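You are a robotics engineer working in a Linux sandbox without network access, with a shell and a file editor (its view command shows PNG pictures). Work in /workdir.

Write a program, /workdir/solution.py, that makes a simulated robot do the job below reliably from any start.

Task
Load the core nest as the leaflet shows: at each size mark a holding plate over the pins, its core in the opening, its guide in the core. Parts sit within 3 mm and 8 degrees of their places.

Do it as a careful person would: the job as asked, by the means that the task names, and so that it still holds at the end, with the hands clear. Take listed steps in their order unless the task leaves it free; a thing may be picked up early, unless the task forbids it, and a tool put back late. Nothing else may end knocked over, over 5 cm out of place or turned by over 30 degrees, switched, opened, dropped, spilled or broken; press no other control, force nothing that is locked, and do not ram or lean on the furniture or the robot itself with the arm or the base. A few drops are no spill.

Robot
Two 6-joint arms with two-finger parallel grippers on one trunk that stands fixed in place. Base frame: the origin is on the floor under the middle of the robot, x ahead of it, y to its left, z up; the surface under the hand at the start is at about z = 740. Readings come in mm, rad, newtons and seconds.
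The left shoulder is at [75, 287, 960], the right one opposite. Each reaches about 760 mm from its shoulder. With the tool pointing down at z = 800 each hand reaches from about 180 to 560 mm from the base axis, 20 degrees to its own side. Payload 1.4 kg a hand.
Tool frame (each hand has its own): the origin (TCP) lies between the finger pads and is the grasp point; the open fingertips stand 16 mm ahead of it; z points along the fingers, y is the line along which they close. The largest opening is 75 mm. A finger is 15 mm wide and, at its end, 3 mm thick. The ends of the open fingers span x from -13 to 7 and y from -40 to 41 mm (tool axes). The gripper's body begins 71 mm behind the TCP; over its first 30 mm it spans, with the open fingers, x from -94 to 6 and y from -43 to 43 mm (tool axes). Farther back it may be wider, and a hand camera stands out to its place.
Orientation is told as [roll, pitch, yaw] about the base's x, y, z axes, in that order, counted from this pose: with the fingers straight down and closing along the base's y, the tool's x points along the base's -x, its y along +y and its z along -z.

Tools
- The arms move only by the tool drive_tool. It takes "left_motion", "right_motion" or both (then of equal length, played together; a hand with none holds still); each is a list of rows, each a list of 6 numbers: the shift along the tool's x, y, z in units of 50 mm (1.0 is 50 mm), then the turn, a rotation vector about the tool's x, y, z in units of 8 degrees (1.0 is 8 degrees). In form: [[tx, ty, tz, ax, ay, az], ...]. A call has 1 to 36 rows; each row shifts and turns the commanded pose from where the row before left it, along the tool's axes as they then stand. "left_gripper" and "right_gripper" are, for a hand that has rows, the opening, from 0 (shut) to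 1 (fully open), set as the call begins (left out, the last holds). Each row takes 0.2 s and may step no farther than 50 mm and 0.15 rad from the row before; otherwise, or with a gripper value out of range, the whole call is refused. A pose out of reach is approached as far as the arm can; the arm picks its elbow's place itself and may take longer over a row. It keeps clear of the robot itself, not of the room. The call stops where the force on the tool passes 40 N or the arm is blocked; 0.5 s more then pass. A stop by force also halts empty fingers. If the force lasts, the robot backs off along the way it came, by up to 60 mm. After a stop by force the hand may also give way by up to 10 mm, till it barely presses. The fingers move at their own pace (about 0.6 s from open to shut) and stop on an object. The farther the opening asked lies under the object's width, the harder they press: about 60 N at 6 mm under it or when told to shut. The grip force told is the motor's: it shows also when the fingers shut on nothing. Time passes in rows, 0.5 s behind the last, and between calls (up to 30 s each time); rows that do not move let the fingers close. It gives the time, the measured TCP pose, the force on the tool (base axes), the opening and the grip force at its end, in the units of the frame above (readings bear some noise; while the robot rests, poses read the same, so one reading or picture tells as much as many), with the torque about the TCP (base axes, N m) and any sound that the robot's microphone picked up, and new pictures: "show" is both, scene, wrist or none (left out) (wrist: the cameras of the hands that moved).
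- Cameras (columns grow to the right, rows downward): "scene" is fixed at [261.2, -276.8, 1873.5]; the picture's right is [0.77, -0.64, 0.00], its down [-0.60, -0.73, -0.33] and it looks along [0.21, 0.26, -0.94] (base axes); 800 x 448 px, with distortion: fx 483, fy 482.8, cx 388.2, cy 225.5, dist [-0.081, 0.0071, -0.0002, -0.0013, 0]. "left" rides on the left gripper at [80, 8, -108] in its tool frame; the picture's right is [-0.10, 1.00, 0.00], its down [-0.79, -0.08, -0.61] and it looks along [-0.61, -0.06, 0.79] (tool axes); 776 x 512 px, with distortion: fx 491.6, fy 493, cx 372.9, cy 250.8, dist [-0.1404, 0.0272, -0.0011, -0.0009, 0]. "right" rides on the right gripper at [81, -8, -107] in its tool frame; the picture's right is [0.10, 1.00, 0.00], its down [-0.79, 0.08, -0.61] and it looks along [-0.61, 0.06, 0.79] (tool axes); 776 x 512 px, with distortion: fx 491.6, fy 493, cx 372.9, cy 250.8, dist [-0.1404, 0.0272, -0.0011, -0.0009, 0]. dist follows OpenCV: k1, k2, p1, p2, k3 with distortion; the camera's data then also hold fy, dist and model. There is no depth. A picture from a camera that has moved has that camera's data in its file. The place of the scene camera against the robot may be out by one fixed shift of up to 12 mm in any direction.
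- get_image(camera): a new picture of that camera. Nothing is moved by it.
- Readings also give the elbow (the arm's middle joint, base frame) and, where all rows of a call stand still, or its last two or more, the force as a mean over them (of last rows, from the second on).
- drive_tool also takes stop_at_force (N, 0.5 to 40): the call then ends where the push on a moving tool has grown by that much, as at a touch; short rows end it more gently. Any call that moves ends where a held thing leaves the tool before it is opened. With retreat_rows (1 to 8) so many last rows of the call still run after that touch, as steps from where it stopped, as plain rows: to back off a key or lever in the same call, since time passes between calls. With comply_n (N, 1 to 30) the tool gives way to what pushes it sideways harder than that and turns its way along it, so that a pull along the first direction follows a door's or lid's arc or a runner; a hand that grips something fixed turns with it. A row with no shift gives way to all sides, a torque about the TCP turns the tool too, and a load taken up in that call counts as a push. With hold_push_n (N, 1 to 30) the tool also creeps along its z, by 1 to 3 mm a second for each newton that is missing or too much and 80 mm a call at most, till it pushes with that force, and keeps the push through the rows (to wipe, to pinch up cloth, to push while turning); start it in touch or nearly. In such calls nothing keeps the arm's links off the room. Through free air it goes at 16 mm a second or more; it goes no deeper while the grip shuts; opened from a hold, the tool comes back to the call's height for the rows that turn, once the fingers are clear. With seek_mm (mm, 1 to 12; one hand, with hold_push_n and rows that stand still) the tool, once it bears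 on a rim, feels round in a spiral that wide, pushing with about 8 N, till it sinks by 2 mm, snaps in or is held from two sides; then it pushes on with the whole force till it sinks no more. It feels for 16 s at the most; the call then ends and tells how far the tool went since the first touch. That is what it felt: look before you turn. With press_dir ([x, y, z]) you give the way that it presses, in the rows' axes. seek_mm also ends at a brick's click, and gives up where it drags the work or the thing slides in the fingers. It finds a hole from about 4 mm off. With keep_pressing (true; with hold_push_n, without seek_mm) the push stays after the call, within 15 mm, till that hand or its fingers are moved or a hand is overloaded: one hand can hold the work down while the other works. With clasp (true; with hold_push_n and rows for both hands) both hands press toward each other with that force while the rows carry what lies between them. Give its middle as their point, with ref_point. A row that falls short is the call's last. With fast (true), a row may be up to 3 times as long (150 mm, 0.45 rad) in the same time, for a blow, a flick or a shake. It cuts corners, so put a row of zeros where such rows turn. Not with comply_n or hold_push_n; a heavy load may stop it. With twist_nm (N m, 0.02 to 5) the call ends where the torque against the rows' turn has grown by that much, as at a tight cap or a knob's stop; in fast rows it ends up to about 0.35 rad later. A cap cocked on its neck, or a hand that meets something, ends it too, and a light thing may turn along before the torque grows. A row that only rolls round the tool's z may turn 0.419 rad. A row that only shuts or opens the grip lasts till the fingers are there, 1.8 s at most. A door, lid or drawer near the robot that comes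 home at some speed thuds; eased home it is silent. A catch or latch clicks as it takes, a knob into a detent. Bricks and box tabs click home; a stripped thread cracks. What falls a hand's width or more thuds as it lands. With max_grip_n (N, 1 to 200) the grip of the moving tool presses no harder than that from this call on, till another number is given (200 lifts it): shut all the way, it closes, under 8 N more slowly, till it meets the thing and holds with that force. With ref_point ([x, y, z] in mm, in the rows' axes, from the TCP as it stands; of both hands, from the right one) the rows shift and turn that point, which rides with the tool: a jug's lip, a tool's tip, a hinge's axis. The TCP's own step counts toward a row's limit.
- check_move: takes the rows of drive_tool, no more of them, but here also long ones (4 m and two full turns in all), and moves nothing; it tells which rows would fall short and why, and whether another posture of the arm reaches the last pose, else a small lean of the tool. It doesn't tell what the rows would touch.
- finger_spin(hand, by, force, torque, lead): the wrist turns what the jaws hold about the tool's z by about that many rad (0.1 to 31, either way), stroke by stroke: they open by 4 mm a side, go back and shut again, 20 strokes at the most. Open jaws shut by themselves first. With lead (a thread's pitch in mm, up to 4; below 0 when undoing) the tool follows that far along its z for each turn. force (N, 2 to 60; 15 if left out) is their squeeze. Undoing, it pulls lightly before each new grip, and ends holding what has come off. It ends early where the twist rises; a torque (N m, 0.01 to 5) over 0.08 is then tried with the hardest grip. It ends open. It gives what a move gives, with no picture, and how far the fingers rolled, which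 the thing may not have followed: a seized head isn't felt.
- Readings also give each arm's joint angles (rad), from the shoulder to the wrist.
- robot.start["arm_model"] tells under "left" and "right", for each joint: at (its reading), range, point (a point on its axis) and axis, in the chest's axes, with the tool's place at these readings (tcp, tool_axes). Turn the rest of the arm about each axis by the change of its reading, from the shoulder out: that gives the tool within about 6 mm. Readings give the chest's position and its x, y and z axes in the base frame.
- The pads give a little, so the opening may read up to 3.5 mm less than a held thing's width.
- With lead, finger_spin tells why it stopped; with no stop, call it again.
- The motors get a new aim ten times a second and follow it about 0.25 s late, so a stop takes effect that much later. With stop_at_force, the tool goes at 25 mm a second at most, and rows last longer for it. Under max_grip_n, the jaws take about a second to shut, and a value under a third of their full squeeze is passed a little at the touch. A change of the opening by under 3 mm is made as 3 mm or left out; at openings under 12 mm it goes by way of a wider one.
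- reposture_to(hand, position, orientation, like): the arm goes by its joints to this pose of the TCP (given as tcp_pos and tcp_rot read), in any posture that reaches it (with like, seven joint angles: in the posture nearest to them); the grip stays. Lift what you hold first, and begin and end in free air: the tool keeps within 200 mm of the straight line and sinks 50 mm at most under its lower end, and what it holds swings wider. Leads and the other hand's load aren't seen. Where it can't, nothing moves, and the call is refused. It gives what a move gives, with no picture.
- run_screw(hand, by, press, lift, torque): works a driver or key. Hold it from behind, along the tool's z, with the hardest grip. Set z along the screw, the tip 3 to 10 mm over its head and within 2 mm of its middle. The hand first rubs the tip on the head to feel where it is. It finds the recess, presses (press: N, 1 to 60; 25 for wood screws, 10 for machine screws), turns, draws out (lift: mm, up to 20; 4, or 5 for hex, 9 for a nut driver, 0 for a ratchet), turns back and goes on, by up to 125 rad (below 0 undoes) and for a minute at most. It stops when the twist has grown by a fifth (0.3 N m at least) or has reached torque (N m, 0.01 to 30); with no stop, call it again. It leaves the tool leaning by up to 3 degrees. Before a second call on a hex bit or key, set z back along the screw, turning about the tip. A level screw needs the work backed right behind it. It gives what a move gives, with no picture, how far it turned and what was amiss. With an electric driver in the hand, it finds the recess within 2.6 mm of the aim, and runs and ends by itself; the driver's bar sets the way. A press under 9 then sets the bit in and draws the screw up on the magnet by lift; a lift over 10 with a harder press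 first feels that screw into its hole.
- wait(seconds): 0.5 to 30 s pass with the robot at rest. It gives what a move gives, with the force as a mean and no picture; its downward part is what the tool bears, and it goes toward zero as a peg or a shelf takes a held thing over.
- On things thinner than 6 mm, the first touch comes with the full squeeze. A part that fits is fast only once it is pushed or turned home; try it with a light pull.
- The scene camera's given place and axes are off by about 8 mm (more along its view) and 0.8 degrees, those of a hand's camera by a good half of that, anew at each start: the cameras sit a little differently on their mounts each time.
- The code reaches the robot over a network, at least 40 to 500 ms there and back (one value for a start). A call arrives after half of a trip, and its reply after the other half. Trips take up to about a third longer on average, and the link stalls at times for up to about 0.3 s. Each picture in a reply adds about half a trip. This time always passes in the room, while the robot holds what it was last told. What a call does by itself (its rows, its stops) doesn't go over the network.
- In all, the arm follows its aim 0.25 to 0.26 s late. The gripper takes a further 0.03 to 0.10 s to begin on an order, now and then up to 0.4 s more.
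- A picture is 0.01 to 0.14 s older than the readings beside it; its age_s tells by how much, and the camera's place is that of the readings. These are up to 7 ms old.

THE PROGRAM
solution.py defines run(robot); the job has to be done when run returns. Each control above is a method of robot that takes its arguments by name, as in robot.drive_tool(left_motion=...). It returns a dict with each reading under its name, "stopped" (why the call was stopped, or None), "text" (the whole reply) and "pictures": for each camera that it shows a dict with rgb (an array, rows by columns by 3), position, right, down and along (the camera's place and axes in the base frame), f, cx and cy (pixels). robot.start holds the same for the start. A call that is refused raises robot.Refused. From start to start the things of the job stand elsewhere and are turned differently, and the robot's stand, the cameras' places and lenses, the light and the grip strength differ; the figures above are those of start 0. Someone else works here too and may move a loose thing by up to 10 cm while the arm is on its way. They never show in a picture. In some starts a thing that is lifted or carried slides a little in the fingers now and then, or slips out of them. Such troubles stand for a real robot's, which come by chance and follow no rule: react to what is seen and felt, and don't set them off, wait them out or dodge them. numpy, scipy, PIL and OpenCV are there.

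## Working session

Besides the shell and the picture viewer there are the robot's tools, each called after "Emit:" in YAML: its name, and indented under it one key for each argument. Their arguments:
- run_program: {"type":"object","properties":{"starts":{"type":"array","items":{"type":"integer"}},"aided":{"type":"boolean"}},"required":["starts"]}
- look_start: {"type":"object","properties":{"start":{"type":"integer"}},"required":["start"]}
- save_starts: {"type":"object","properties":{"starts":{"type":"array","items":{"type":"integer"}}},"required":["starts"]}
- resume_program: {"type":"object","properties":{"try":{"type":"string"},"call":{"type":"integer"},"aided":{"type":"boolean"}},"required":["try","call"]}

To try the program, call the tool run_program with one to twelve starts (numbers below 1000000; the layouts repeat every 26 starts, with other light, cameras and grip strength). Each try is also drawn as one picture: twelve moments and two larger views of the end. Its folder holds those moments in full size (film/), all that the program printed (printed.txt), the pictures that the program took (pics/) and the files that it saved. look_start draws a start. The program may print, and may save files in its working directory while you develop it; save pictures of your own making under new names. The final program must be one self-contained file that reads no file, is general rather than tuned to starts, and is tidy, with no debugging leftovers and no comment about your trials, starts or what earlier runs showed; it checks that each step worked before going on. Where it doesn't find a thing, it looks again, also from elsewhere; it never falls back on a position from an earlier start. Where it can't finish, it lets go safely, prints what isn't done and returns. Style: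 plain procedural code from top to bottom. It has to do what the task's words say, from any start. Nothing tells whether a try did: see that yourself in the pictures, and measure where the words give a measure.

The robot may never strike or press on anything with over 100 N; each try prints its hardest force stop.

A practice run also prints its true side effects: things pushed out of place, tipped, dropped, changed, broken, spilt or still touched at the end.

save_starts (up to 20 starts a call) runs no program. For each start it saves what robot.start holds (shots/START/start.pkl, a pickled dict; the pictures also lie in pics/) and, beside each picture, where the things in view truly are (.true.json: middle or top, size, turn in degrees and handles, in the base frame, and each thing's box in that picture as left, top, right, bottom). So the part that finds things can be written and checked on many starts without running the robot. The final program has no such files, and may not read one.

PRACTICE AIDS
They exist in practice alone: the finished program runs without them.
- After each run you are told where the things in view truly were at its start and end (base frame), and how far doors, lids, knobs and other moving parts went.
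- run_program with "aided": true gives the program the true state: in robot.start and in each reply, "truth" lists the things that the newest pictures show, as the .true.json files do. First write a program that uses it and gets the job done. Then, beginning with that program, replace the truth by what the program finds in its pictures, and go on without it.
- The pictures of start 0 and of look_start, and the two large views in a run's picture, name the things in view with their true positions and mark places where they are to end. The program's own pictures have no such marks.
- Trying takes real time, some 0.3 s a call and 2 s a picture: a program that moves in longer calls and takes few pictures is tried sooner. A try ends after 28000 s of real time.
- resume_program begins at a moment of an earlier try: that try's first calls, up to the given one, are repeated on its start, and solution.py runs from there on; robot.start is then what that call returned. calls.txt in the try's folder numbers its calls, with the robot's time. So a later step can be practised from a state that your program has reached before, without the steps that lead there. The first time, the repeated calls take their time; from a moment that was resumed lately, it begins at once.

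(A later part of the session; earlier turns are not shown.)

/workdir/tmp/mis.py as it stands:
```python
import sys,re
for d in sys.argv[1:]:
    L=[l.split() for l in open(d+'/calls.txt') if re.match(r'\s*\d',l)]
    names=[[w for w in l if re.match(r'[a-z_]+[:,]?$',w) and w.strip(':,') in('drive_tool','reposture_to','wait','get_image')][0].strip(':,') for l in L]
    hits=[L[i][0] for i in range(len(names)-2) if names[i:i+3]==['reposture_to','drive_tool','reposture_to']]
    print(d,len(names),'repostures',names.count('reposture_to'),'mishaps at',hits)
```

Emit:
run_program:
  starts: [272,273,274,275,276,277,278,279,280,281,282,283]

```text
start 272: the program ran to its end; ended at 950 s after 578 calls; force stops 0; side effects: none; picture: runs/038_start272/film.png
truly, at the start (base frame, mm): small bore holding plate middle [464.0, 483.0, 773.0], turned -78.0 degrees; small square core middle [492.0, -98.0, 753.0], turned 52.0 degrees; small bore guide middle [392.0, -179.0, 762.0], turned 38.0 degrees; medium bore holding plate middle [486.0, 611.0, 773.0], turned -92.0 degrees; medium square core middle [585.0, -98.0, 753.0], turned -93.0 degrees; medium bore guide middle [291.0, 98.0, 762.0], turned -100.0 degrees; large bore holding plate middle [585.0, 517.0, 773.0], turned -60.0 degrees; large square core middle [695.0, -195.0, 753.0], turned 20.0 degrees; large bore guide middle [544.0, -197.0, 762.0], turned 165.0 degrees; coil keeper middle [505.0, -465.0, 749.0], turned -90.0 degrees; blue coil middle [505.0, -565.0, 750.0], turned 16.0 degrees; red coil middle [490.0, -650.0, 750.0], turned -30.0 degrees; red coil middle [605.0, -470.0, 750.0], turned 16.0 degrees; yellow coil middle [595.0, -550.0, 750.0], turned 39.0 degrees
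truly, at the end (base frame, mm): small bore holding plate middle [502.0, 300.0, 787.0], turned -90.0 degrees; small square core middle [503.0, 299.0, 795.0], turned -180.0 degrees; small bore guide middle [503.0, 299.0, 810.0], turned 126.0 degrees; medium bore holding plate middle [502.0, 174.0, 787.0], turned -90.0 degrees; medium square core middle [502.0, 174.0, 795.0], turned -90.0 degrees; medium bore guide middle [502.0, 174.0, 810.0], turned 3.0 degrees; large bore holding plate middle [502.0, 49.0, 787.0], turned 90.0 degrees; large square core middle [502.0, 50.0, 795.0], turned 179.0 degrees; large bore guide middle [503.0, 50.0, 810.0], turned -35.0 degrees; coil keeper middle [505.0, -465.0, 749.0], turned -90.0 degrees; blue coil middle [505.0, -565.0, 750.0], turned 16.0 degrees; red coil middle [605.0, -470.0, 750.0], turned 16.0 degrees

start 273: the program ran to its end; ended at 915 s after 524 calls; force stops 0; side effects: none; picture: runs/038_start273/film.png
truly, at the start (base frame, mm): small bore holding plate middle [464.0, 333.0, 773.0], turned -78.0 degrees; small square core middle [536.0, -427.0, 753.0], turned 76.0 degrees; small bore guide middle [461.0, -348.0, 762.0], turned -175.0 degrees; medium bore holding plate middle [497.0, 475.0, 773.0], turned -101.0 degrees; medium square core middle [541.0, -240.0, 753.0], turned -93.0 degrees; medium bore guide middle [421.0, -242.0, 762.0], turned -126.0 degrees; large bore holding plate middle [569.0, 381.0, 773.0], turned -64.0 degrees; large square core middle [642.0, -257.0, 753.0], turned 130.0 degrees; large bore guide middle [337.0, -201.0, 762.0], turned 104.0 degrees; coil keeper middle [505.0, -615.0, 749.0], turned -90.0 degrees; blue coil middle [505.0, -715.0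, 750.0], turned 16.0 degrees; red coil middle [605.0, -620.0, 750.0], turned 16.0 degrees
truly, at the end (base frame, mm): small bore holding plate middle [502.0, 150.0, 787.0], turned -90.0 degrees; small square core middle [503.0, 150.0, 795.0], turned 90.0 degrees; small bore guide middle [503.0, 150.0, 810.0], turned -136.0 degrees; medium bore holding plate middle [502.0, 25.0, 787.0], turned -90.0 degrees; medium square core middle [502.0, 25.0, 795.0], turned -90.0 degrees; medium bore guide middle [501.0, 24.0, 810.0], turned -100.0 degrees; large bore holding plate middle [502.0, -101.0, 787.0], turned -90.0 degrees; large square core middle [502.0, -101.0, 795.0], turned 0.0 degrees; large bore guide middle [502.0, -101.0, 810.0], turned -156.0 degrees; coil keeper middle [505.0, -615.0, 749.0], turned -90.0 degrees; blue coil middle [505.0, -715.0, 750.0], turned 16.0 degrees; red coil middle [605.0, -620.0, 750.0], turned 16.0 degrees; yellow coil middle [595.0, -700.0, 750.0], turned 39.0 degrees

start 274: the program ran to its end; ended at 940 s after 540 calls; force stops 0; side effects: none; picture: runs/038_start274/film.png
truly, at the start (base frame, mm): small bore holding plate middle [481.0, 283.0, 773.0], turned -78.0 degrees; small square core middle [535.0, -479.0, 753.0], turned 111.0 degrees; small bore guide middle [558.0, -372.0, 762.0], turned -102.0 degrees; medium bore holding plate middle [484.0, 425.0, 773.0], turned -109.0 degrees; medium square core middle [573.0, -292.0, 753.0], turned -94.0 degrees; medium bore guide middle [424.0, -355.0, 762.0], turned 39.0 degrees; large bore holding plate middle [574.0, 351.0, 773.0], turned -63.0 degrees; large square core middle [630.0, -374.0, 753.0], turned 172.0 degrees; large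 bore guide middle [270.0, -404.0, 762.0], turned -11.0 degrees; coil keeper middle [505.0, -665.0, 749.0], turned -90.0 degrees; blue coil middle [505.0, -765.0, 750.0], turned 16.0 degrees
truly, at the end (base frame, mm): small bore holding plate middle [502.0, 100.0, 787.0], turned -90.0 degrees; small square core middle [501.0, 100.0, 795.0], turned 0.0 degrees; small bore guide middle [501.0, 100.0, 810.0], turned -89.0 degrees; medium bore holding plate middle [502.0, -26.0, 787.0], turned 90.0 degrees; medium square core middle [502.0, -25.0, 795.0], turned -90.0 degrees; medium bore guide middle [502.0, -26.0, 810.0], turned 82.0 degrees; large bore holding plate middle [502.0, -151.0, 787.0], turned 90.0 degrees; large square core middle [502.0, -151.0, 795.0], turned -90.0 degrees; large bore guide middle [502.0, -151.0, 810.0], turned 152.0 degrees; coil keeper middle [505.0, -665.0, 749.0], turned -90.0 degrees; blue coil middle [505.0, -765.0, 750.0], turned 16.0 degrees; red coil middle [605.0, -670.0, 750.0], turned 16.0 degrees

start 275: the program ran to its end; ended at 823 s after 506 calls; force stops 0; side effects: none; picture: runs/038_start275/film.png
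truly, at the start (base frame, mm): small bore holding plate middle [464.0, 183.0, 773.0], turned -78.0 degrees; small square core middle [486.0, -551.0, 753.0], turned 66.0 degrees; small bore guide middle [396.0, -393.0, 762.0], turned -84.0 degrees; medium bore holding plate middle [495.0, 331.0, 773.0], turned -121.0 degrees; medium square core middle [550.0, -406.0, 753.0], turned -7.0 degrees; medium bore guide middle [306.0, -216.0, 762.0], turned 165.0 degrees; large bore holding plate middle [570.0, 238.0, 773.0], turned -52.0 degrees; large square core middle [683.0, -452.0, 753.0], turned -110.0 degrees; large bore guide middle [329.0, -374.0, 762.0], turned -71.0 degrees
truly, at the end (base frame, mm): small bore holding plate middle [502.0, -1.0, 787.0], turned -90.0 degrees; small square core middle [502.0, 0.0, 795.0], turned 90.0 degrees; small bore guide middle [502.0, 0.0, 810.0], turned -27.0 degrees; medium bore holding plate middle [502.0, -125.0, 787.0], turned -90.0 degrees; medium square core middle [503.0, -125.0, 795.0], turned 0.0 degrees; medium bore guide middle [503.0, -124.0, 810.0], turned -105.0 degrees; large bore holding plate middle [502.0, -250.0, 787.0], turned -90.0 degrees; large square core middle [502.0, -250.0, 795.0], turned 0.0 degrees; large bore guide middle [502.0, -250.0, 810.0], turned 18.0 degrees; coil keeper middle [505.0, -765.0, 749.0], turned -90.0 degrees; blue coil middle [505.0, -865.0, 750.0], turned 16.0 degrees; red coil middle [605.0, -770.0, 750.0], turned 16.0 degrees

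start 276: the program ran to its end; ended at 960 s after 575 calls; force stops 0; side effects: none; picture: runs/038_start276/film.png
truly, at the start (base frame, mm): small bore holding plate middle [464.0, 283.0, 773.0], turned -78.0 degrees; small square core middle [580.0, -414.0, 753.0], turned 11.0 degrees; small bore guide middle [507.0, -510.0, 762.0], turned 150.0 degrees; medium bore holding plate middle [476.0, 430.0, 773.0], turned -128.0 degrees; medium square core middle [660.0, -353.0, 753.0], turned -81.0 degrees; medium bore guide middle [355.0, -232.0, 762.0], turned 104.0 degrees; large bore holding plate middle [595.0, 317.0, 773.0], turned -60.0 degrees; large square core middle [752.0, -405.0, 753.0], turned 116.0 degrees; large bore guide middle [554.0, -303.0, 762.0], turned 175.0 degrees; coil keeper middle [505.0, -665.0, 749.0], turned -90.0 degrees
truly, at the end (base frame, mm): small bore holding plate middle [502.0, 100.0, 787.0], turned -90.0 degrees; small square core middle [503.0, 100.0, 795.0], turned 90.0 degrees; small bore guide middle [502.0, 100.0, 810.0], turned -47.0 degrees; medium bore holding plate middle [502.0, -26.0, 787.0], turned 90.0 degrees; medium square core middle [503.0, -26.0, 795.0], turned -90.0 degrees; medium bore guide middle [503.0, -25.0, 810.0], turned -123.0 degrees; large bore holding plate middle [502.0, -151.0, 787.0], turned -90.0 degrees; large square core middle [503.0, -151.0, 795.0], turned 180.0 degrees; large bore guide middle [502.0, -151.0, 810.0], turned -155.0 degrees; coil keeper middle [505.0, -665.0, 749.0], turned -90.0 degrees; blue coil middle [505.0, -765.0, 750.0], turned 16.0 degrees; red coil middle [605.0, -670.0, 750.0], turned 16.0 degrees

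start 277: the program ran to its end; ended at 1327 s after 697 calls; force stops 0; side effects: none; picture: runs/038_start277/film.png
truly, at the start (base frame, mm): small bore holding plate middle [464.0, 283.0, 773.0], turned -78.0 degrees; small square core middle [498.0, -449.0, 753.0], turned 108.0 degrees; small bore guide middle [281.0, -469.0, 762.0], turned 62.0 degrees; medium bore holding plate middle [477.0, 431.0, 773.0], turned -100.0 degrees; medium square core middle [554.0, -303.0, 753.0], turned 108.0 degrees; medium bore guide middle [345.0, -203.0, 762.0], turned -154.0 degrees; large bore holding plate middle [580.0, 325.0, 773.0], turned -76.0 degrees; large square core middle [633.0, -362.0, 753.0], turned 2.0 degrees; large bore guide middle [566.0, -380.0, 762.0], turned -82.0 degrees; blue coil middle [505.0, -765.0, 750.0], turned 16.0 degrees
truly, at the end (base frame, mm): small bore holding plate middle [502.0, 100.0, 787.0], turned -90.0 degrees; small square core middle [502.0, 100.0, 795.0], turned 0.0 degrees; small bore guide middle [503.0, 101.0, 810.0], turned 128.0 degrees; medium bore holding plate middle [502.0, -25.0, 787.0], turned -90.0 degrees; medium square core middle [503.0, -25.0, 795.0], turned 90.0 degrees; medium bore guide middle [503.0, -25.0, 810.0], turned -146.0 degrees; large bore holding plate middle [502.0, -150.0, 787.0], turned -90.0 degrees; large square core middle [503.0, -151.0, 795.0], turned 0.0 degrees; large bore guide middle [503.0, -150.0, 810.0], turned -65.0 degrees; coil keeper middle [505.0, -665.0, 749.0], turned -90.0 degrees; blue coil middle [505.0, -765.0, 750.0], turned 16.0 degrees; red coil middle [605.0, -670.0, 750.0], turned 16.0 degrees

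start 278: the program ran to its end; ended at 1029 s after 612 calls; force stops 0; side effects: none; picture: runs/038_start278/film.png
truly, at the start (base frame, mm): small bore holding plate middle [514.0, 333.0, 773.0], turned -78.0 degrees; small square core middle [649.0, -259.0, 753.0], turned 100.0 degrees; small bore guide middle [393.0, -391.0, 762.0], turned 126.0 degrees; medium bore holding plate middle [535.0, 467.0, 773.0], turned -110.0 degrees; medium square core middle [450.0, -231.0, 753.0], turned 1.0 degrees; medium bore guide middle [343.0, -282.0, 762.0], turned -83.0 degrees; large bore holding plate middle [625.0, 388.0, 773.0], turned -84.0 degrees; large square core middle [727.0, -372.0, 753.0], turned -123.0 degrees; large bore guide middle [542.0, -312.0, 762.0], turned 127.0 degrees
truly, at the end (base frame, mm): small bore holding plate middle [552.0, 150.0, 787.0], turned -90.0 degrees; small square core middle [553.0, 150.0, 795.0], turned -180.0 degrees; small bore guide middle [552.0, 150.0, 810.0], turned -158.0 degrees; medium bore holding plate middle [552.0, 25.0, 787.0], turned -90.0 degrees; medium square core middle [552.0, 25.0, 795.0], turned 0.0 degrees; medium bore guide middle [552.0, 25.0, 810.0], turned -101.0 degrees; large bore holding plate middle [552.0, -100.0, 787.0], turned -90.0 degrees; large square core middle [553.0, -100.0, 795.0], turned -90.0 degrees; large bore guide middle [552.0, -100.0, 810.0], turned 153.0 degrees; coil keeper middle [555.0, -615.0, 749.0], turned -90.0 degrees; blue coil middle [555.0, -715.0, 750.0], turned 16.0 degrees; red coil middle [655.0, -620.0, 750.0], turned 16.0 degrees

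start 279: the program ran to its end; ended at 1032 s after 568 calls; force stops 0; side effects: none; picture: runs/038_start279/film.png
truly, at the start (base frame, mm): small bore holding plate middle [514.0, 233.0, 773.0], turned -78.0 degrees; small square core middle [602.0, -500.0, 753.0], turned -23.0 degrees; small bore guide middle [422.0, -468.0, 762.0], turned 131.0 degrees; medium bore holding plate middle [514.0, 367.0, 773.0], turned -110.0 degrees; medium square core middle [553.0, -332.0, 753.0], turned 88.0 degrees; medium bore guide middle [440.0, -197.0, 762.0], turned 177.0 degrees; large bore holding plate middle [667.0, 345.0, 773.0], turned -100.0 degrees; large square core middle [639.0, -385.0, 753.0], turned 112.0 degrees; large bore guide middle [512.0, -403.0, 762.0], turned -141.0 degrees
truly, at the end (base frame, mm): small bore holding plate middle [552.0, 50.0, 787.0], turned -90.0 degrees; small square core middle [553.0, 50.0, 795.0], turned 89.0 degrees; small bore guide middle [552.0, 51.0, 810.0], turned -169.0 degrees; medium bore holding plate middle [552.0, -75.0, 787.0], turned 90.0 degrees; medium square core middle [553.0, -75.0, 795.0], turned 90.0 degrees; medium bore guide middle [553.0, -75.0, 810.0], turned -167.0 degrees; large bore holding plate middle [552.0, -200.0, 787.0], turned -90.0 degrees; large square core middle [552.0, -200.0, 795.0], turned 0.0 degrees; large bore guide middle [552.0, -199.0, 810.0], turned -81.0 degrees; coil keeper middle [555.0, -715.0, 749.0], turned -90.0 degrees

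start 280: the program ran to its end; ended at 829 s after 488 calls; force stops 0; side effects: none; picture: runs/038_start280/film.png
truly, at the start (base frame, mm): small bore holding plate middle [464.0, 283.0, 773.0], turned -78.0 degrees; small square core middle [532.0, -460.0, 753.0], turned 145.0 degrees; small bore guide middle [399.0, -428.0, 762.0], turned -127.0 degrees; medium bore holding plate middle [504.0, 420.0, 773.0], turned -111.0 degrees; medium square core middle [542.0, -271.0, 753.0], turned 103.0 degrees; medium bore guide middle [455.0, -287.0, 762.0], turned 130.0 degrees; large bore holding plate middle [582.0, 351.0, 773.0], turned -69.0 degrees; large square core middle [576.0, -368.0, 753.0], turned 32.0 degrees; large bore guide middle [332.0, -219.0, 762.0], turned 53.0 degrees
truly, at the end (base frame, mm): small bore holding plate middle [502.0, 99.0, 787.0], turned -90.0 degrees; small square core middle [503.0, 100.0, 795.0], turned 90.0 degrees; small bore guide middle [503.0, 100.0, 810.0], turned -11.0 degrees; medium bore holding plate middle [502.0, -25.0, 787.0], turned -90.0 degrees; medium square core middle [502.0, -25.0, 795.0], turned 90.0 degrees; medium bore guide middle [502.0, -25.0, 810.0], turned 157.0 degrees; large bore holding plate middle [502.0, -150.0, 787.0], turned 90.0 degrees; large square core middle [503.0, -150.0, 795.0], turned 0.0 degrees; large bore guide middle [503.0, -149.0, 810.0], turned 139.0 degrees; coil keeper middle [505.0, -665.0, 749.0], turned -90.0 degrees; blue coil middle [505.0, -765.0, 750.0], turned 16.0 degrees; red coil middle [605.0, -670.0, 750.0], turned 16.0 degrees; yellow coil middle [595.0, -750.0, 750.0], turned 39.0 degrees

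start 281: the program ran to its end; ended at 898 s after 551 calls; force stops 0; side effects: none; picture: runs/038_start281/film.png
truly, at the start (base frame, mm): small bore holding plate middle [464.0, 283.0, 773.0], turned -78.0 degrees; small square core middle [423.0, -486.0, 753.0], turned 29.0 degrees; small bore guide middle [410.0, -275.0, 762.0], turned 58.0 degrees; medium bore holding plate middle [456.0, 417.0, 773.0], turned -109.0 degrees; medium square core middle [551.0, -343.0, 753.0], turned -131.0 degrees; medium bore guide middle [595.0, -235.0, 762.0], turned -106.0 degrees; large bore holding plate middle [573.0, 324.0, 773.0], turned -62.0 degrees; large square core middle [759.0, -309.0, 753.0], turned 45.0 degrees; large bore guide middle [357.0, -334.0, 762.0], turned -105.0 degrees; coil keeper middle [505.0, -665.0, 749.0], turned -90.0 degrees; blue coil middle [505.0, -765.0, 750.0], turned 16.0 degrees
truly, at the end (base frame, mm): small bore holding plate middle [502.0, 100.0, 787.0], turned -90.0 degrees; small square core middle [503.0, 100.0, 795.0], turned -90.0 degrees; small bore guide middle [503.0, 100.0, 810.0], turned 163.0 degrees; medium bore holding plate middle [502.0, -26.0, 787.0], turned -90.0 degrees; medium square core middle [502.0, -26.0, 795.0], turned -90.0 degrees; medium bore guide middle [502.0, -25.0, 810.0], turned -75.0 degrees; large bore holding plate middle [502.0, -151.0, 787.0], turned -90.0 degrees; large square core middle [503.0, -151.0, 795.0], turned 0.0 degrees; large bore guide middle [502.0, -151.0, 810.0], turned -179.0 degrees; coil keeper middle [505.0, -665.0, 749.0], turned -90.0 degrees; blue coil middle [505.0, -765.0, 750.0], turned 16.0 degrees; red coil middle [605.0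, -670.0, 750.0], turned 16.0 degrees

start 282: the program ran to its end; ended at 1017 s after 518 calls; force stops 0; side effects: none; picture: runs/038_start282/film.png
truly, at the start (base frame, mm): small bore holding plate middle [464.0, 283.0, 773.0], turned -78.0 degrees; small square core middle [575.0, -448.0, 753.0], turned -76.0 degrees; small bore guide middle [269.0, -428.0, 762.0], turned 47.0 degrees; medium bore holding plate middle [473.0, 441.0, 773.0], turned -108.0 degrees; medium square core middle [567.0, -278.0, 753.0], turned -40.0 degrees; medium bore guide middle [314.0, -270.0, 762.0], turned -113.0 degrees; large bore holding plate middle [564.0, 376.0, 773.0], turned -43.0 degrees; large square core middle [698.0, -315.0, 753.0], turned 165.0 degrees; large bore guide middle [467.0, -445.0, 762.0], turned 19.0 degrees; coil keeper middle [505.0, -665.0, 749.0], turned -90.0 degrees; blue coil middle [505.0, -765.0, 750.0], turned 16.0 degrees
truly, at the end (base frame, mm): small bore holding plate middle [502.0, 100.0, 787.0], turned -90.0 degrees; small square core middle [502.0, 100.0, 795.0], turned 90.0 degrees; small bore guide middle [503.0, 100.0, 810.0], turned 6.0 degrees; medium bore holding plate middle [502.0, -25.0, 787.0], turned -90.0 degrees; medium square core middle [502.0, -25.0, 795.0], turned 0.0 degrees; medium bore guide middle [501.0, -25.0, 810.0], turned -112.0 degrees; large bore holding plate middle [502.0, -150.0, 787.0], turned -90.0 degrees; large square core middle [502.0, -151.0, 795.0], turned 90.0 degrees; large bore guide middle [503.0, -151.0, 810.0], turned 23.0 degrees; coil keeper middle [505.0, -665.0, 749.0], turned -90.0 degrees; blue coil middle [505.0, -765.0, 750.0], turned 16.0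 degrees

start 283: the program ran to its end; ended at 1004 s after 626 calls; force stops 0; side effects: none; picture: runs/038_start283/film.png
truly, at the start (base frame, mm): small bore holding plate middle [483.0, 382.0, 773.0], turned -78.0 degrees; small square core middle [483.0, -387.0, 753.0], turned -148.0 degrees; small bore guide middle [418.0, -380.0, 762.0], turned 5.0 degrees; medium bore holding plate middle [504.0, 523.0, 773.0], turned -107.0 degrees; medium square core middle [593.0, -219.0, 753.0], turned -10.0 degrees; medium bore guide middle [392.0, -213.0, 762.0], turned -128.0 degrees; large bore holding plate middle [607.0, 438.0, 773.0], turned -58.0 degrees; large square core middle [692.0, -296.0, 753.0], turned 35.0 degrees; large bore guide middle [509.0, -225.0, 762.0], turned 55.0 degrees; coil keeper middle [505.0, -565.0, 749.0], turned -90.0 degrees; leaflet middle [699.0, 96.0, 873.0], turned -84.0 degrees; blue coil middle [505.0, -665.0, 750.0], turned 16.0 degrees; red coil middle [605.0, -570.0, 750.0], turned 16.0 degrees; red coil middle [490.0, -750.0, 750.0], turned -30.0 degrees; yellow coil middle [595.0, -650.0, 750.0], turned 39.0 degrees
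truly, at the end (base frame, mm): small bore holding plate middle [502.0, 200.0, 787.0], turned -90.0 degrees; small square core middle [503.0, 200.0, 795.0], turned 180.0 degrees; small bore guide middle [503.0, 200.0, 810.0], turned 126.0 degrees; medium bore holding plate middle [502.0, 74.0, 787.0], turned -90.0 degrees; medium square core middle [502.0, 74.0, 795.0], turned 90.0 degrees; medium bore guide middle [502.0, 75.0, 810.0], turned -22.0 degrees; large bore holding plate middle [502.0, -50.0, 787.0], turned -90.0 degrees; large square core middle [502.0, -51.0, 795.0], turned -90.0 degrees; large bore guide middle [502.0, -50.0, 810.0], turned -109.0 degrees; coil keeper middle [505.0, -565.0, 749.0], turned -90.0 degrees; blue coil middle [505.0, -665.0, 750.0], turned 16.0 degrees; red coil middle [605.0, -570.0, 750.0], turned 16.0 degrees
```

Emit:
run_program:
  starts: [284,285,286,287,288,289,290,291,292,293,294,295]

```text
start 284: the program ran to its end; ended at 946 s after 549 calls; force stops 0; side effects: none; picture: runs/039_start284/film.png
truly, at the start (base frame, mm): small bore holding plate middle [464.0, 283.0, 773.0], turned -78.0 degrees; small square core middle [417.0, -450.0, 753.0], turned 47.0 degrees; small bore guide middle [418.0, -307.0, 762.0], turned 48.0 degrees; medium bore holding plate middle [507.0, 434.0, 773.0], turned -125.0 degrees; medium square core middle [484.0, -281.0, 753.0], turned -7.0 degrees; medium bore guide middle [321.0, -205.0, 762.0], turned 153.0 degrees; large bore holding plate middle [567.0, 344.0, 773.0], turned -53.0 degrees; large square core middle [682.0, -338.0, 753.0], turned -144.0 degrees; large bore guide middle [295.0, -291.0, 762.0], turned -43.0 degrees; coil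 keeper middle [505.0, -665.0, 749.0], turned -90.0 degrees
truly, at the end (base frame, mm): small bore holding plate middle [502.0, 100.0, 787.0], turned -90.0 degrees; small square core middle [503.0, 100.0, 795.0], turned -89.0 degrees; small bore guide middle [503.0, 100.0, 810.0], turned 171.0 degrees; medium bore holding plate middle [502.0, -25.0, 787.0], turned -90.0 degrees; medium square core middle [503.0, -25.0, 795.0], turned 0.0 degrees; medium bore guide middle [503.0, -24.0, 810.0], turned -85.0 degrees; large bore holding plate middle [502.0, -151.0, 787.0], turned -90.0 degrees; large square core middle [502.0, -150.0, 795.0], turned -90.0 degrees; large bore guide middle [502.0, -150.0, 810.0], turned -100.0 degrees; coil keeper middle [505.0, -665.0, 749.0], turned -90.0 degrees; blue coil middle [505.0, -765.0, 750.0], turned 16.0 degrees

start 285: the program ran to its end; ended at 949 s after 530 calls; force stops 0; side effects: none; picture: runs/039_start285/film.png
truly, at the start (base frame, mm): small bore holding plate middle [464.0, 283.0, 773.0], turned -78.0 degrees; small square core middle [460.0, -391.0, 753.0], turned 154.0 degrees; small bore guide middle [411.0, -468.0, 762.0], turned -70.0 degrees; medium bore holding plate middle [480.0, 437.0, 773.0], turned -120.0 degrees; medium square core middle [516.0, -299.0, 753.0], turned -99.0 degrees; medium bore guide middle [363.0, -219.0, 762.0], turned -131.0 degrees; large bore holding plate middle [584.0, 370.0, 773.0], turned -62.0 degrees; large square core middle [703.0, -307.0, 753.0], turned 145.0 degrees; large bore guide middle [376.0, -308.0, 762.0], turned -153.0 degrees; coil keeper middle [505.0, -665.0, 749.0], turned -90.0 degrees
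truly, at the end (base frame, mm): small bore holding plate middle [502.0, 99.0, 787.0], turned -90.0 degrees; small square core middle [503.0, 100.0, 795.0], turned -90.0 degrees; small bore guide middle [503.0, 100.0, 810.0], turned 64.0 degrees; medium bore holding plate middle [502.0, -26.0, 787.0], turned 90.0 degrees; medium square core middle [503.0, -25.0, 795.0], turned 90.0 degrees; medium bore guide middle [502.0, -25.0, 810.0], turned -89.0 degrees; large bore holding plate middle [502.0, -150.0, 787.0], turned -90.0 degrees; large square core middle [502.0, -151.0, 795.0], turned -90.0 degrees; large bore guide middle [503.0, -151.0, 810.0], turned 130.0 degrees; coil keeper middle [505.0, -665.0, 749.0], turned -90.0 degrees; blue coil middle [505.0, -765.0, 750.0], turned 16.0 degrees; red coil middle [605.0, -670.0, 750.0], turned 16.0 degrees

start 286: the program ran to its end; ended at 1054 s after 602 calls; force stops 0; side effects: none; picture: runs/039_start286/film.png
truly, at the start (base frame, mm): small bore holding plate middle [464.0, 283.0, 773.0], turned -78.0 degrees; small square core middle [518.0, -347.0, 753.0], turned 23.0 degrees; small bore guide middle [510.0, -468.0, 762.0], turned -125.0 degrees; medium bore holding plate middle [531.0, 443.0, 773.0], turned -110.0 degrees; medium square core middle [598.0, -288.0, 753.0], turned 8.0 degrees; medium bore guide middle [398.0, -262.0, 762.0], turned -110.0 degrees; large bore holding plate middle [586.0, 316.0, 773.0], turned -74.0 degrees; large square core middle [794.0, -316.0, 753.0], turned 25.0 degrees; large bore guide middle [392.0, -339.0, 762.0], turned -56.0 degrees; blue coil middle [505.0, -765.0, 750.0], turned 16.0 degrees
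truly, at the end (base frame, mm): small bore holding plate middle [502.0, 99.0, 787.0], turned -90.0 degrees; small square core middle [503.0, 100.0, 795.0], turned 90.0 degrees; small bore guide middle [503.0, 100.0, 810.0], turned -111.0 degrees; medium bore holding plate middle [502.0, -26.0, 787.0], turned 90.0 degrees; medium square core middle [502.0, -26.0, 795.0], turned 0.0 degrees; medium bore guide middle [502.0, -26.0, 810.0], turned -80.0 degrees; large bore holding plate middle [502.0, -150.0, 787.0], turned -90.0 degrees; large square core middle [502.0, -151.0, 795.0], turned 90.0 degrees; large bore guide middle [502.0, -151.0, 810.0], turned -116.0 degrees; coil keeper middle [505.0, -665.0, 749.0], turned -90.0 degrees; blue coil middle [505.0, -765.0, 750.0], turned 16.0 degrees; red coil middle [605.0, -670.0, 750.0], turned 16.0 degrees

start 287: the program ran to its end; ended at 1012 s after 544 calls; force stops 0; side effects: none; picture: runs/039_start287/film.png
truly, at the start (base frame, mm): small bore holding plate middle [464.0, 283.0, 773.0], turned -78.0 degrees; small square core middle [625.0, -494.0, 753.0], turned 84.0 degrees; small bore guide middle [432.0, -507.0, 762.0], turned -20.0 degrees; medium bore holding plate middle [492.0, 413.0, 773.0], turned -96.0 degrees; medium square core middle [541.0, -340.0, 753.0], turned -96.0 degrees; medium bore guide middle [369.0, -181.0, 762.0], turned -45.0 degrees; large bore holding plate middle [578.0, 336.0, 773.0], turned -42.0 degrees; large square core middle [693.0, -328.0, 753.0], turned 44.0 degrees; large bore guide middle [395.0, -253.0, 762.0], turned 139.0 degrees; coil keeper middle [505.0, -665.0, 749.0], turned -90.0 degrees; blue coil middle [505.0, -765.0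, 750.0], turned 16.0 degrees
truly, at the end (base frame, mm): small bore holding plate middle [502.0, 99.0, 787.0], turned -90.0 degrees; small square core middle [502.0, 99.0, 795.0], turned -90.0 degrees; small bore guide middle [502.0, 99.0, 810.0], turned -62.0 degrees; medium bore holding plate middle [502.0, -25.0, 787.0], turned -90.0 degrees; medium square core middle [502.0, -25.0, 795.0], turned -90.0 degrees; medium bore guide middle [502.0, -26.0, 810.0], turned -29.0 degrees; large bore holding plate middle [502.0, -151.0, 787.0], turned -90.0 degrees; large square core middle [502.0, -151.0, 795.0], turned 90.0 degrees; large bore guide middle [502.0, -151.0, 810.0], turned 66.0 degrees; coil keeper middle [505.0, -665.0, 749.0], turned -90.0 degrees; blue coil middle [505.0, -765.0, 750.0], turned 16.0 degrees

start 288: the program ran to its end; ended at 832 s after 518 calls; force stops 0; side effects: none; picture: runs/039_start288/film.png
truly, at the start (base frame, mm): small bore holding plate middle [464.0, 233.0, 773.0], turned -78.0 degrees; small square core middle [554.0, -562.0, 753.0], turned 66.0 degrees; small bore guide middle [327.0, -427.0, 762.0], turned 15.0 degrees; medium bore holding plate middle [464.0, 367.0, 773.0], turned -110.0 degrees; medium square core middle [584.0, -340.0, 753.0], turned -68.0 degrees; medium bore guide middle [454.0, -346.0, 762.0], turned -162.0 degrees; large bore holding plate middle [571.0, 310.0, 773.0], turned -67.0 degrees; large square core middle [596.0, -445.0, 753.0], turned 102.0 degrees; large bore guide middle [455.0, -444.0, 762.0], turned -123.0 degrees; coil keeper middle [505.0, -715.0, 749.0], turned -90.0 degrees
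truly, at the end (base frame, mm): small bore holding plate middle [502.0, 49.0, 787.0], turned -90.0 degrees; small square core middle [502.0, 50.0, 795.0], turned -90.0 degrees; small bore guide middle [502.0, 50.0, 810.0], turned 171.0 degrees; medium bore holding plate middle [502.0, -76.0, 787.0], turned 90.0 degrees; medium square core middle [502.0, -76.0, 795.0], turned -90.0 degrees; medium bore guide middle [502.0, -75.0, 810.0], turned 172.0 degrees; large bore holding plate middle [502.0, -201.0, 787.0], turned -90.0 degrees; large square core middle [501.0, -200.0, 795.0], turned 0.0 degrees; large bore guide middle [501.0, -200.0, 810.0], turned -105.0 degrees; coil keeper middle [505.0, -715.0, 749.0], turned -90.0 degrees

start 289: the program ran to its end; ended at 1049 s after 558 calls; force stops 0; side effects: none; picture: runs/039_start289/film.png
truly, at the start (base frame, mm): small bore holding plate middle [464.0, 283.0, 773.0], turned -78.0 degrees; small square core middle [624.0, -467.0, 753.0], turned -140.0 degrees; small bore guide middle [499.0, -491.0, 762.0], turned -46.0 degrees; medium bore holding plate middle [495.0, 426.0, 773.0], turned -129.0 degrees; medium square core middle [563.0, -306.0, 753.0], turned -157.0 degrees; medium bore guide middle [411.0, -314.0, 762.0], turned -117.0 degrees; large bore holding plate middle [583.0, 372.0, 773.0], turned -66.0 degrees; large square core middle [684.0, -389.0, 753.0], turned -8.0 degrees; large bore guide middle [545.0, -417.0, 762.0], turned 61.0 degrees; coil keeper middle [505.0, -665.0, 749.0], turned -90.0 degrees; blue coil middle [505.0, -765.0, 750.0], turned 16.0 degrees
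truly, at the end (base frame, mm): small bore holding plate middle [502.0, 99.0, 787.0], turned -90.0 degrees; small square core middle [503.0, 100.0, 795.0], turned -90.0 degrees; small bore guide middle [503.0, 100.0, 810.0], turned -120.0 degrees; medium bore holding plate middle [502.0, -25.0, 787.0], turned -90.0 degrees; medium square core middle [502.0, -25.0, 795.0], turned 180.0 degrees; medium bore guide middle [502.0, -25.0, 810.0], turned -90.0 degrees; large bore holding plate middle [502.0, -150.0, 787.0], turned 90.0 degrees; large square core middle [503.0, -151.0, 795.0], turned 90.0 degrees; large bore guide middle [503.0, -150.0, 810.0], turned 71.0 degrees; coil keeper middle [505.0, -665.0, 749.0], turned -90.0 degrees; blue coil middle [505.0, -765.0, 750.0], turned 16.0 degrees; red coil middle [605.0, -670.0, 750.0], turned 16.0 degrees

start 290: the program ran to its end; ended at 866 s after 507 calls; force stops 0; side effects: none; picture: runs/039_start290/film.png
truly, at the start (base frame, mm): small bore holding plate middle [464.0, 283.0, 773.0], turned -78.0 degrees; small square core middle [457.0, -515.0, 753.0], turned -63.0 degrees; small bore guide middle [463.0, -441.0, 762.0], turned -138.0 degrees; medium bore holding plate middle [469.0, 435.0, 773.0], turned -104.0 degrees; medium square core middle [578.0, -291.0, 753.0], turned -116.0 degrees; medium bore guide middle [393.0, -273.0, 762.0], turned -115.0 degrees; large bore holding plate middle [587.0, 355.0, 773.0], turned -47.0 degrees; large square core middle [608.0, -416.0, 753.0], turned -60.0 degrees; large bore guide middle [475.0, -342.0, 762.0], turned -53.0 degrees; coil keeper middle [505.0, -665.0, 749.0], turned -90.0 degrees; blue coil middle [505.0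, -765.0, 750.0], turned 16.0 degrees
truly, at the end (base frame, mm): small bore holding plate middle [502.0, 99.0, 787.0], turned -90.0 degrees; small square core middle [503.0, 100.0, 795.0], turned 90.0 degrees; small bore guide middle [503.0, 100.0, 810.0], turned -135.0 degrees; medium bore holding plate middle [502.0, -25.0, 787.0], turned -90.0 degrees; medium square core middle [502.0, -25.0, 795.0], turned -90.0 degrees; medium bore guide middle [502.0, -24.0, 810.0], turned -98.0 degrees; large bore holding plate middle [502.0, -151.0, 787.0], turned -90.0 degrees; large square core middle [502.0, -151.0, 795.0], turned 0.0 degrees; large bore guide middle [502.0, -150.0, 810.0], turned 10.0 degrees; coil keeper middle [505.0, -665.0, 749.0], turned -90.0 degrees

start 291: the program ran to its end; ended at 948 s after 503 calls; force stops 0; side effects: none; picture: runs/039_start291/film.png
truly, at the start (base frame, mm): small bore holding plate middle [464.0, 283.0, 773.0], turned -78.0 degrees; small square core middle [417.0, -545.0, 753.0], turned 69.0 degrees; small bore guide middle [530.0, -315.0, 762.0], turned -97.0 degrees; medium bore holding plate middle [502.0, 434.0, 773.0], turned -131.0 degrees; medium square core middle [643.0, -312.0, 753.0], turned 39.0 degrees; medium bore guide middle [301.0, -183.0, 762.0], turned -60.0 degrees; large bore holding plate middle [571.0, 337.0, 773.0], turned -68.0 degrees; large square core middle [553.0, -430.0, 753.0], turned -97.0 degrees; large bore guide middle [436.0, -318.0, 762.0], turned 39.0 degrees
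truly, at the end (base frame, mm): small bore holding plate middle [502.0, 99.0, 787.0], turned -90.0 degrees; small square core middle [503.0, 100.0, 795.0], turned -90.0 degrees; small bore guide middle [503.0, 100.0, 810.0], turned -155.0 degrees; medium bore holding plate middle [502.0, -26.0, 787.0], turned 90.0 degrees; medium square core middle [503.0, -25.0, 795.0], turned 0.0 degrees; medium bore guide middle [502.0, -25.0, 810.0], turned -72.0 degrees; large bore holding plate middle [502.0, -151.0, 787.0], turned -90.0 degrees; large square core middle [502.0, -150.0, 795.0], turned -90.0 degrees; large bore guide middle [502.0, -150.0, 810.0], turned 162.0 degrees; coil keeper middle [505.0, -665.0, 749.0], turned -90.0 degrees

start 292: the program ran to its end; ended at 1112 s after 575 calls; force stops 0; side effects: none; picture: runs/039_start292/film.png
truly, at the start (base frame, mm): small bore holding plate middle [464.0, 233.0, 773.0], turned -78.0 degrees; small square core middle [524.0, -511.0, 753.0], turned 155.0 degrees; small bore guide middle [326.0, -392.0, 762.0], turned 166.0 degrees; medium bore holding plate middle [481.0, 373.0, 773.0], turned -125.0 degrees; medium square core middle [550.0, -420.0, 753.0], turned 168.0 degrees; medium bore guide middle [263.0, -272.0, 762.0], turned 151.0 degrees; large bore holding plate middle [553.0, 293.0, 773.0], turned -34.0 degrees; large square core middle [654.0, -417.0, 753.0], turned -45.0 degrees; large bore guide middle [476.0, -429.0, 762.0], turned -63.0 degrees; coil keeper middle [505.0, -715.0, 749.0], turned -90.0 degrees
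truly, at the end (base frame, mm): small bore holding plate middle [502.0, 49.0, 787.0], turned -90.0 degrees; small square core middle [503.0, 49.0, 795.0], turned 180.0 degrees; small bore guide middle [503.0, 50.0, 810.0], turned -120.0 degrees; medium bore holding plate middle [502.0, -75.0, 787.0], turned -90.0 degrees; medium square core middle [503.0, -75.0, 795.0], turned 90.0 degrees; medium bore guide middle [503.0, -75.0, 810.0], turned -149.0 degrees; large bore holding plate middle [502.0, -201.0, 787.0], turned -90.0 degrees; large square core middle [502.0, -200.0, 795.0], turned 90.0 degrees; large bore guide middle [503.0, -200.0, 810.0], turned -4.0 degrees; coil keeper middle [505.0, -715.0, 749.0], turned -90.0 degrees; blue coil middle [505.0, -815.0, 750.0], turned 16.0 degrees; red coil middle [605.0, -720.0, 750.0], turned 16.0 degrees

start 293: the program ran to its end; ended at 821 s after 526 calls; force stops 0; side effects: none; picture: runs/039_start293/film.png
truly, at the start (base frame, mm): small bore holding plate middle [464.0, 233.0, 773.0], turned -78.0 degrees; small square core middle [579.0, -503.0, 753.0], turned -126.0 degrees; small bore guide middle [404.0, -485.0, 762.0], turned 3.0 degrees; medium bore holding plate middle [490.0, 371.0, 773.0], turned -114.0 degrees; medium square core middle [482.0, -373.0, 753.0], turned 48.0 degrees; medium bore guide middle [374.0, -214.0, 762.0], turned -88.0 degrees; large bore holding plate middle [579.0, 278.0, 773.0], turned -59.0 degrees; large square core middle [631.0, -362.0, 753.0], turned 138.0 degrees; large bore guide middle [298.0, -335.0, 762.0], turned -15.0 degrees; coil keeper middle [505.0, -715.0, 749.0], turned -90.0 degrees
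truly, at the end (base frame, mm): small bore holding plate middle [502.0, 49.0, 787.0], turned -90.0 degrees; small square core middle [503.0, 49.0, 795.0], turned 90.0 degrees; small bore guide middle [503.0, 49.0, 810.0], turned 151.0 degrees; medium bore holding plate middle [502.0, -76.0, 787.0], turned -90.0 degrees; medium square core middle [502.0, -75.0, 795.0], turned -90.0 degrees; medium bore guide middle [502.0, -75.0, 810.0], turned -180.0 degrees; large bore holding plate middle [502.0, -201.0, 787.0], turned -90.0 degrees; large square core middle [502.0, -201.0, 795.0], turned -90.0 degrees; large bore guide middle [502.0, -200.0, 810.0], turned -75.0 degrees; coil keeper middle [505.0, -715.0, 749.0], turned -90.0 degrees; blue coil middle [505.0, -815.0, 750.0], turned 16.0 degrees; red coil middle [605.0, -720.0, 750.0], turned 16.0 degrees

start 294: the program ran to its end; ended at 944 s after 546 calls; force stops 0; side effects: none; picture: runs/039_start294/film.png
truly, at the start (base frame, mm): small bore holding plate middle [464.0, 283.0, 773.0], turned -78.0 degrees; small square core middle [670.0, -522.0, 753.0], turned 101.0 degrees; small bore guide middle [419.0, -525.0, 762.0], turned -101.0 degrees; medium bore holding plate middle [458.0, 419.0, 773.0], turned -106.0 degrees; medium square core middle [525.0, -312.0, 753.0], turned -73.0 degrees; medium bore guide middle [327.0, -192.0, 762.0], turned 164.0 degrees; large bore holding plate middle [560.0, 382.0, 773.0], turned -26.0 degrees; large square core middle [615.0, -374.0, 753.0], turned 81.0 degrees; large bore guide middle [380.0, -261.0, 762.0], turned -79.0 degrees
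truly, at the end (base frame, mm): small bore holding plate middle [502.0, 99.0, 787.0], turned -90.0 degrees; small square core middle [502.0, 100.0, 795.0], turned -90.0 degrees; small bore guide middle [502.0, 100.0, 810.0], turned -9.0 degrees; medium bore holding plate middle [502.0, -26.0, 787.0], turned -90.0 degrees; medium square core middle [502.0, -26.0, 795.0], turned -90.0 degrees; medium bore guide middle [502.0, -26.0, 810.0], turned 167.0 degrees; large bore holding plate middle [502.0, -151.0, 787.0], turned -90.0 degrees; large square core middle [502.0, -151.0, 795.0], turned -180.0 degrees; large bore guide middle [502.0, -151.0, 810.0], turned 12.0 degrees; coil keeper middle [505.0, -665.0, 749.0], turned -90.0 degrees; blue coil middle [505.0, -765.0, 750.0], turned 16.0 degrees; red coil middle [605.0, -670.0, 750.0], turned 16.0 degrees

start 295: the program ran to its end; ended at 880 s after 536 calls; force stops 0; side effects: none; picture: runs/039_start295/film.png
truly, at the start (base frame, mm): small bore holding plate middle [464.0, 283.0, 773.0], turned -78.0 degrees; small square core middle [566.0, -475.0, 753.0], turned -4.0 degrees; small bore guide middle [443.0, -377.0, 762.0], turned -145.0 degrees; medium bore holding plate middle [511.0, 443.0, 773.0], turned -112.0 degrees; medium square core middle [564.0, -291.0, 753.0], turned 120.0 degrees; medium bore guide middle [383.0, -354.0, 762.0], turned -160.0 degrees; large bore holding plate middle [580.0, 357.0, 773.0], turned -67.0 degrees; large square core middle [724.0, -343.0, 753.0], turned -39.0 degrees; large bore guide middle [615.0, -398.0, 762.0], turned -36.0 degrees; coil keeper middle [505.0, -665.0, 749.0], turned -90.0 degrees; blue coil middle [505.0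, -765.0, 750.0], turned 16.0 degrees
truly, at the end (base frame, mm): small bore holding plate middle [502.0, 100.0, 787.0], turned -90.0 degrees; small square core middle [503.0, 100.0, 795.0], turned 1.0 degrees; small bore guide middle [503.0, 100.0, 810.0], turned -23.0 degrees; medium bore holding plate middle [502.0, -25.0, 787.0], turned 90.0 degrees; medium square core middle [501.0, -25.0, 795.0], turned 90.0 degrees; medium bore guide middle [501.0, -25.0, 810.0], turned -119.0 degrees; large bore holding plate middle [502.0, -150.0, 787.0], turned -90.0 degrees; large square core middle [503.0, -150.0, 795.0], turned 90.0 degrees; large bore guide middle [503.0, -150.0, 810.0], turned 81.0 degrees; coil keeper middle [505.0, -665.0, 749.0], turned -90.0 degrees; blue coil middle [505.0, -765.0, 750.0], turned 16.0 degrees; red coil middle [605.0, -670.0, 750.0], turned 16.0 degrees
```

Emit:
run_program:
  starts: [296,297]

```text
start 296: the program ran to its end; ended at 1080 s after 624 calls; force stops 0; side effects: none; picture: runs/040_start296/film.png
truly, at the start (base frame, mm): small bore holding plate middle [431.0, 342.0, 773.0], turned -92.0 degrees; small square core middle [442.0, -341.0, 753.0], turned -1.0 degrees; small bore guide middle [333.0, -417.0, 762.0], turned -25.0 degrees; medium bore holding plate middle [461.0, 524.0, 773.0], turned -124.0 degrees; medium square core middle [564.0, -240.0, 753.0], turned -130.0 degrees; medium bore guide middle [456.0, -226.0, 762.0], turned 172.0 degrees; large bore holding plate middle [606.0, 471.0, 773.0], turned -58.0 degrees; large square core middle [665.0, -256.0, 753.0], turned 171.0 degrees; large bore guide middle [339.0, -246.0, 762.0], turned 162.0 degrees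; coil keeper middle [505.0, -565.0, 749.0], turned -90.0 degrees; blue coil middle [505.0, -665.0, 750.0], turned 16.0 degrees; red coil middle [605.0, -570.0, 750.0], turned 16.0 degrees; red coil middle [490.0, -750.0, 750.0], turned -30.0 degrees
truly, at the end (base frame, mm): small bore holding plate middle [502.0, 199.0, 787.0], turned 90.0 degrees; small square core middle [502.0, 200.0, 795.0], turned 89.0 degrees; small bore guide middle [503.0, 200.0, 810.0], turned 107.0 degrees; medium bore holding plate middle [502.0, 74.0, 787.0], turned 90.0 degrees; medium square core middle [503.0, 74.0, 795.0], turned 0.0 degrees; medium bore guide middle [503.0, 74.0, 810.0], turned -87.0 degrees; large bore holding plate middle [502.0, -50.0, 787.0], turned -90.0 degrees; large square core middle [503.0, -51.0, 795.0], turned 180.0 degrees; large bore guide middle [503.0, -51.0, 810.0], turned -66.0 degrees; coil keeper middle [505.0, -565.0, 749.0], turned -90.0 degrees; blue coil middle [505.0, -665.0, 750.0], turned 16.0 degrees; red coil middle [605.0, -570.0, 750.0], turned 16.0 degrees

start 297: the program ran to its end; ended at 1037 s after 576 calls; force stops 0; side effects: none; picture: runs/040_start297/film.png
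truly, at the start (base frame, mm): small bore holding plate middle [464.0, 183.0, 773.0], turned -78.0 degrees; small square core middle [501.0, -567.0, 753.0], turned 22.0 degrees; small bore guide middle [282.0, -603.0, 762.0], turned -118.0 degrees; medium bore holding plate middle [485.0, 325.0, 773.0], turned -97.0 degrees; medium square core middle [622.0, -447.0, 753.0], turned 7.0 degrees; medium bore guide middle [526.0, -396.0, 762.0], turned -54.0 degrees; large bore holding plate middle [581.0, 259.0, 773.0], turned -79.0 degrees; large square core middle [739.0, -476.0, 753.0], turned -56.0 degrees; large bore guide middle [324.0, -474.0, 762.0], turned 165.0 degrees
truly, at the end (base frame, mm): small bore holding plate middle [502.0, -1.0, 787.0], turned -90.0 degrees; small square core middle [502.0, -1.0, 795.0], turned 90.0 degrees; small bore guide middle [503.0, -1.0, 810.0], turned -30.0 degrees; medium bore holding plate middle [502.0, -125.0, 787.0], turned 90.0 degrees; medium square core middle [503.0, -125.0, 795.0], turned 90.0 degrees; medium bore guide middle [503.0, -125.0, 810.0], turned -9.0 degrees; large bore holding plate middle [502.0, -250.0, 787.0], turned -90.0 degrees; large square core middle [503.0, -250.0, 795.0], turned 90.0 degrees; large bore guide middle [503.0, -250.0, 810.0], turned -59.0 degrees; coil keeper middle [505.0, -765.0, 749.0], turned -90.0 degrees; blue coil middle [505.0, -865.0, 750.0], turned 16.0 degrees; red coil middle [605.0, -770.0, 750.0], turned 16.0 degrees
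```

```bash
cd /workdir && cmp solution.py old/sol_038.py && echo same; python3 tmp/mis.py runs/038_* runs/039_* runs/040_* 2>&1 | tail -40; wc -l solution.py; python3 -m py_compile solution.py && echo ok
```

```text
same
runs/038_start272 578 repostures 18 mishaps at []
runs/038_start273 524 repostures 15 mishaps at []
runs/038_start274 540 repostures 15 mishaps at []
runs/038_start275 506 repostures 15 mishaps at []
runs/038_start276 575 repostures 18 mishaps at []
runs/038_start277 697 repostures 24 mishaps at ['145', '327', '412']
runs/038_start278 612 repostures 16 mishaps at []
runs/038_start279 568 repostures 17 mishaps at ['435']
runs/038_start280 488 repostures 14 mishaps at []
runs/038_start281 551 repostures 18 mishaps at []
runs/038_start282 518 repostures 16 mishaps at []
runs/038_start283 626 repostures 22 mishaps at ['237', '294']
runs/039_start284 549 repostures 17 mishaps at []
runs/039_start285 530 repostures 16 mishaps at []
runs/039_start286 602 repostures 20 mishaps at ['190']
runs/039_start287 544 repostures 16 mishaps at []
runs/039_start288 518 repostures 16 mishaps at []
runs/039_start289 558 repostures 19 mishaps at ['195']
runs/039_start290 507 repostures 15 mishaps at []
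runs/039_start291 503 repostures 15 mishaps at []
runs/039_start292 575 repostures 18 mishaps at ['318']
runs/039_start293 526 repostures 16 mishaps at []
runs/039_start294 546 repostures 16 mishaps at []
runs/039_start295 536 repostures 16 mishaps at []
runs/040_start296 624 repostures 21 mishaps at ['223', '353']
runs/040_start297 576 repostures 19 mishaps at ['157']
1591 solution.py
ok
```

```bash
cd /workdir && cat tmp/mis.py; ls runs | tail -30; for d in runs/038_* runs/039_* runs/040_*; do echo "== $d: $(wc -c < $d/printed.txt)"; head -5 $d/printed.txt; done
```

```text
import sys,re
for d in sys.argv[1:]:
    L=[l.split() for l in open(d+'/calls.txt') if re.match(r'\s*\d',l)]
    names=[[w for w in l if re.match(r'[a-z_]+[:,]?$',w) and w.strip(':,') in('drive_tool','reposture_to','wait','get_image')][0].strip(':,') for l in L]
    hits=[L[i][0] for i in range(len(names)-2) if names[i:i+3]==['reposture_to','drive_tool','reposture_to']]
    print(d,len(names),'repostures',names.count('reposture_to'),'mishaps at',hits)
037_start268
037_start269
037_start270
037_start271
038_start272
038_start273
038_start274
038_start275
038_start276
038_start277
038_start278
038_start279
038_start280
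038_start281
038_start282
038_start283
039_start284
039_start285
039_start286
039_start287
039_start288
039_start289
039_start290
039_start291
039_start292
039_start293
039_start294
039_start295
040_start296
040_start297
== runs/038_start272: 0
== runs/038_start273: 0
== runs/038_start274: 0
== runs/038_start275: 0
== runs/038_start276: 0
== runs/038_start277: 0
== runs/038_start278: 0
== runs/038_start279: 0
== runs/038_start280: 0
== runs/038_start281: 0
== runs/038_start282: 0
== runs/038_start283: 0
== runs/039_start284: 0
== runs/039_start285: 0
== runs/039_start286: 0
== runs/039_start287: 0
== runs/039_start288: 0
== runs/039_start289: 0
== runs/039_start290: 0
== runs/039_start291: 0
== runs/039_start292: 0
== runs/039_start293: 0
== runs/039_start294: 0
== runs/039_start295: 0
== runs/040_start296: 0
== runs/040_start297: 0
```

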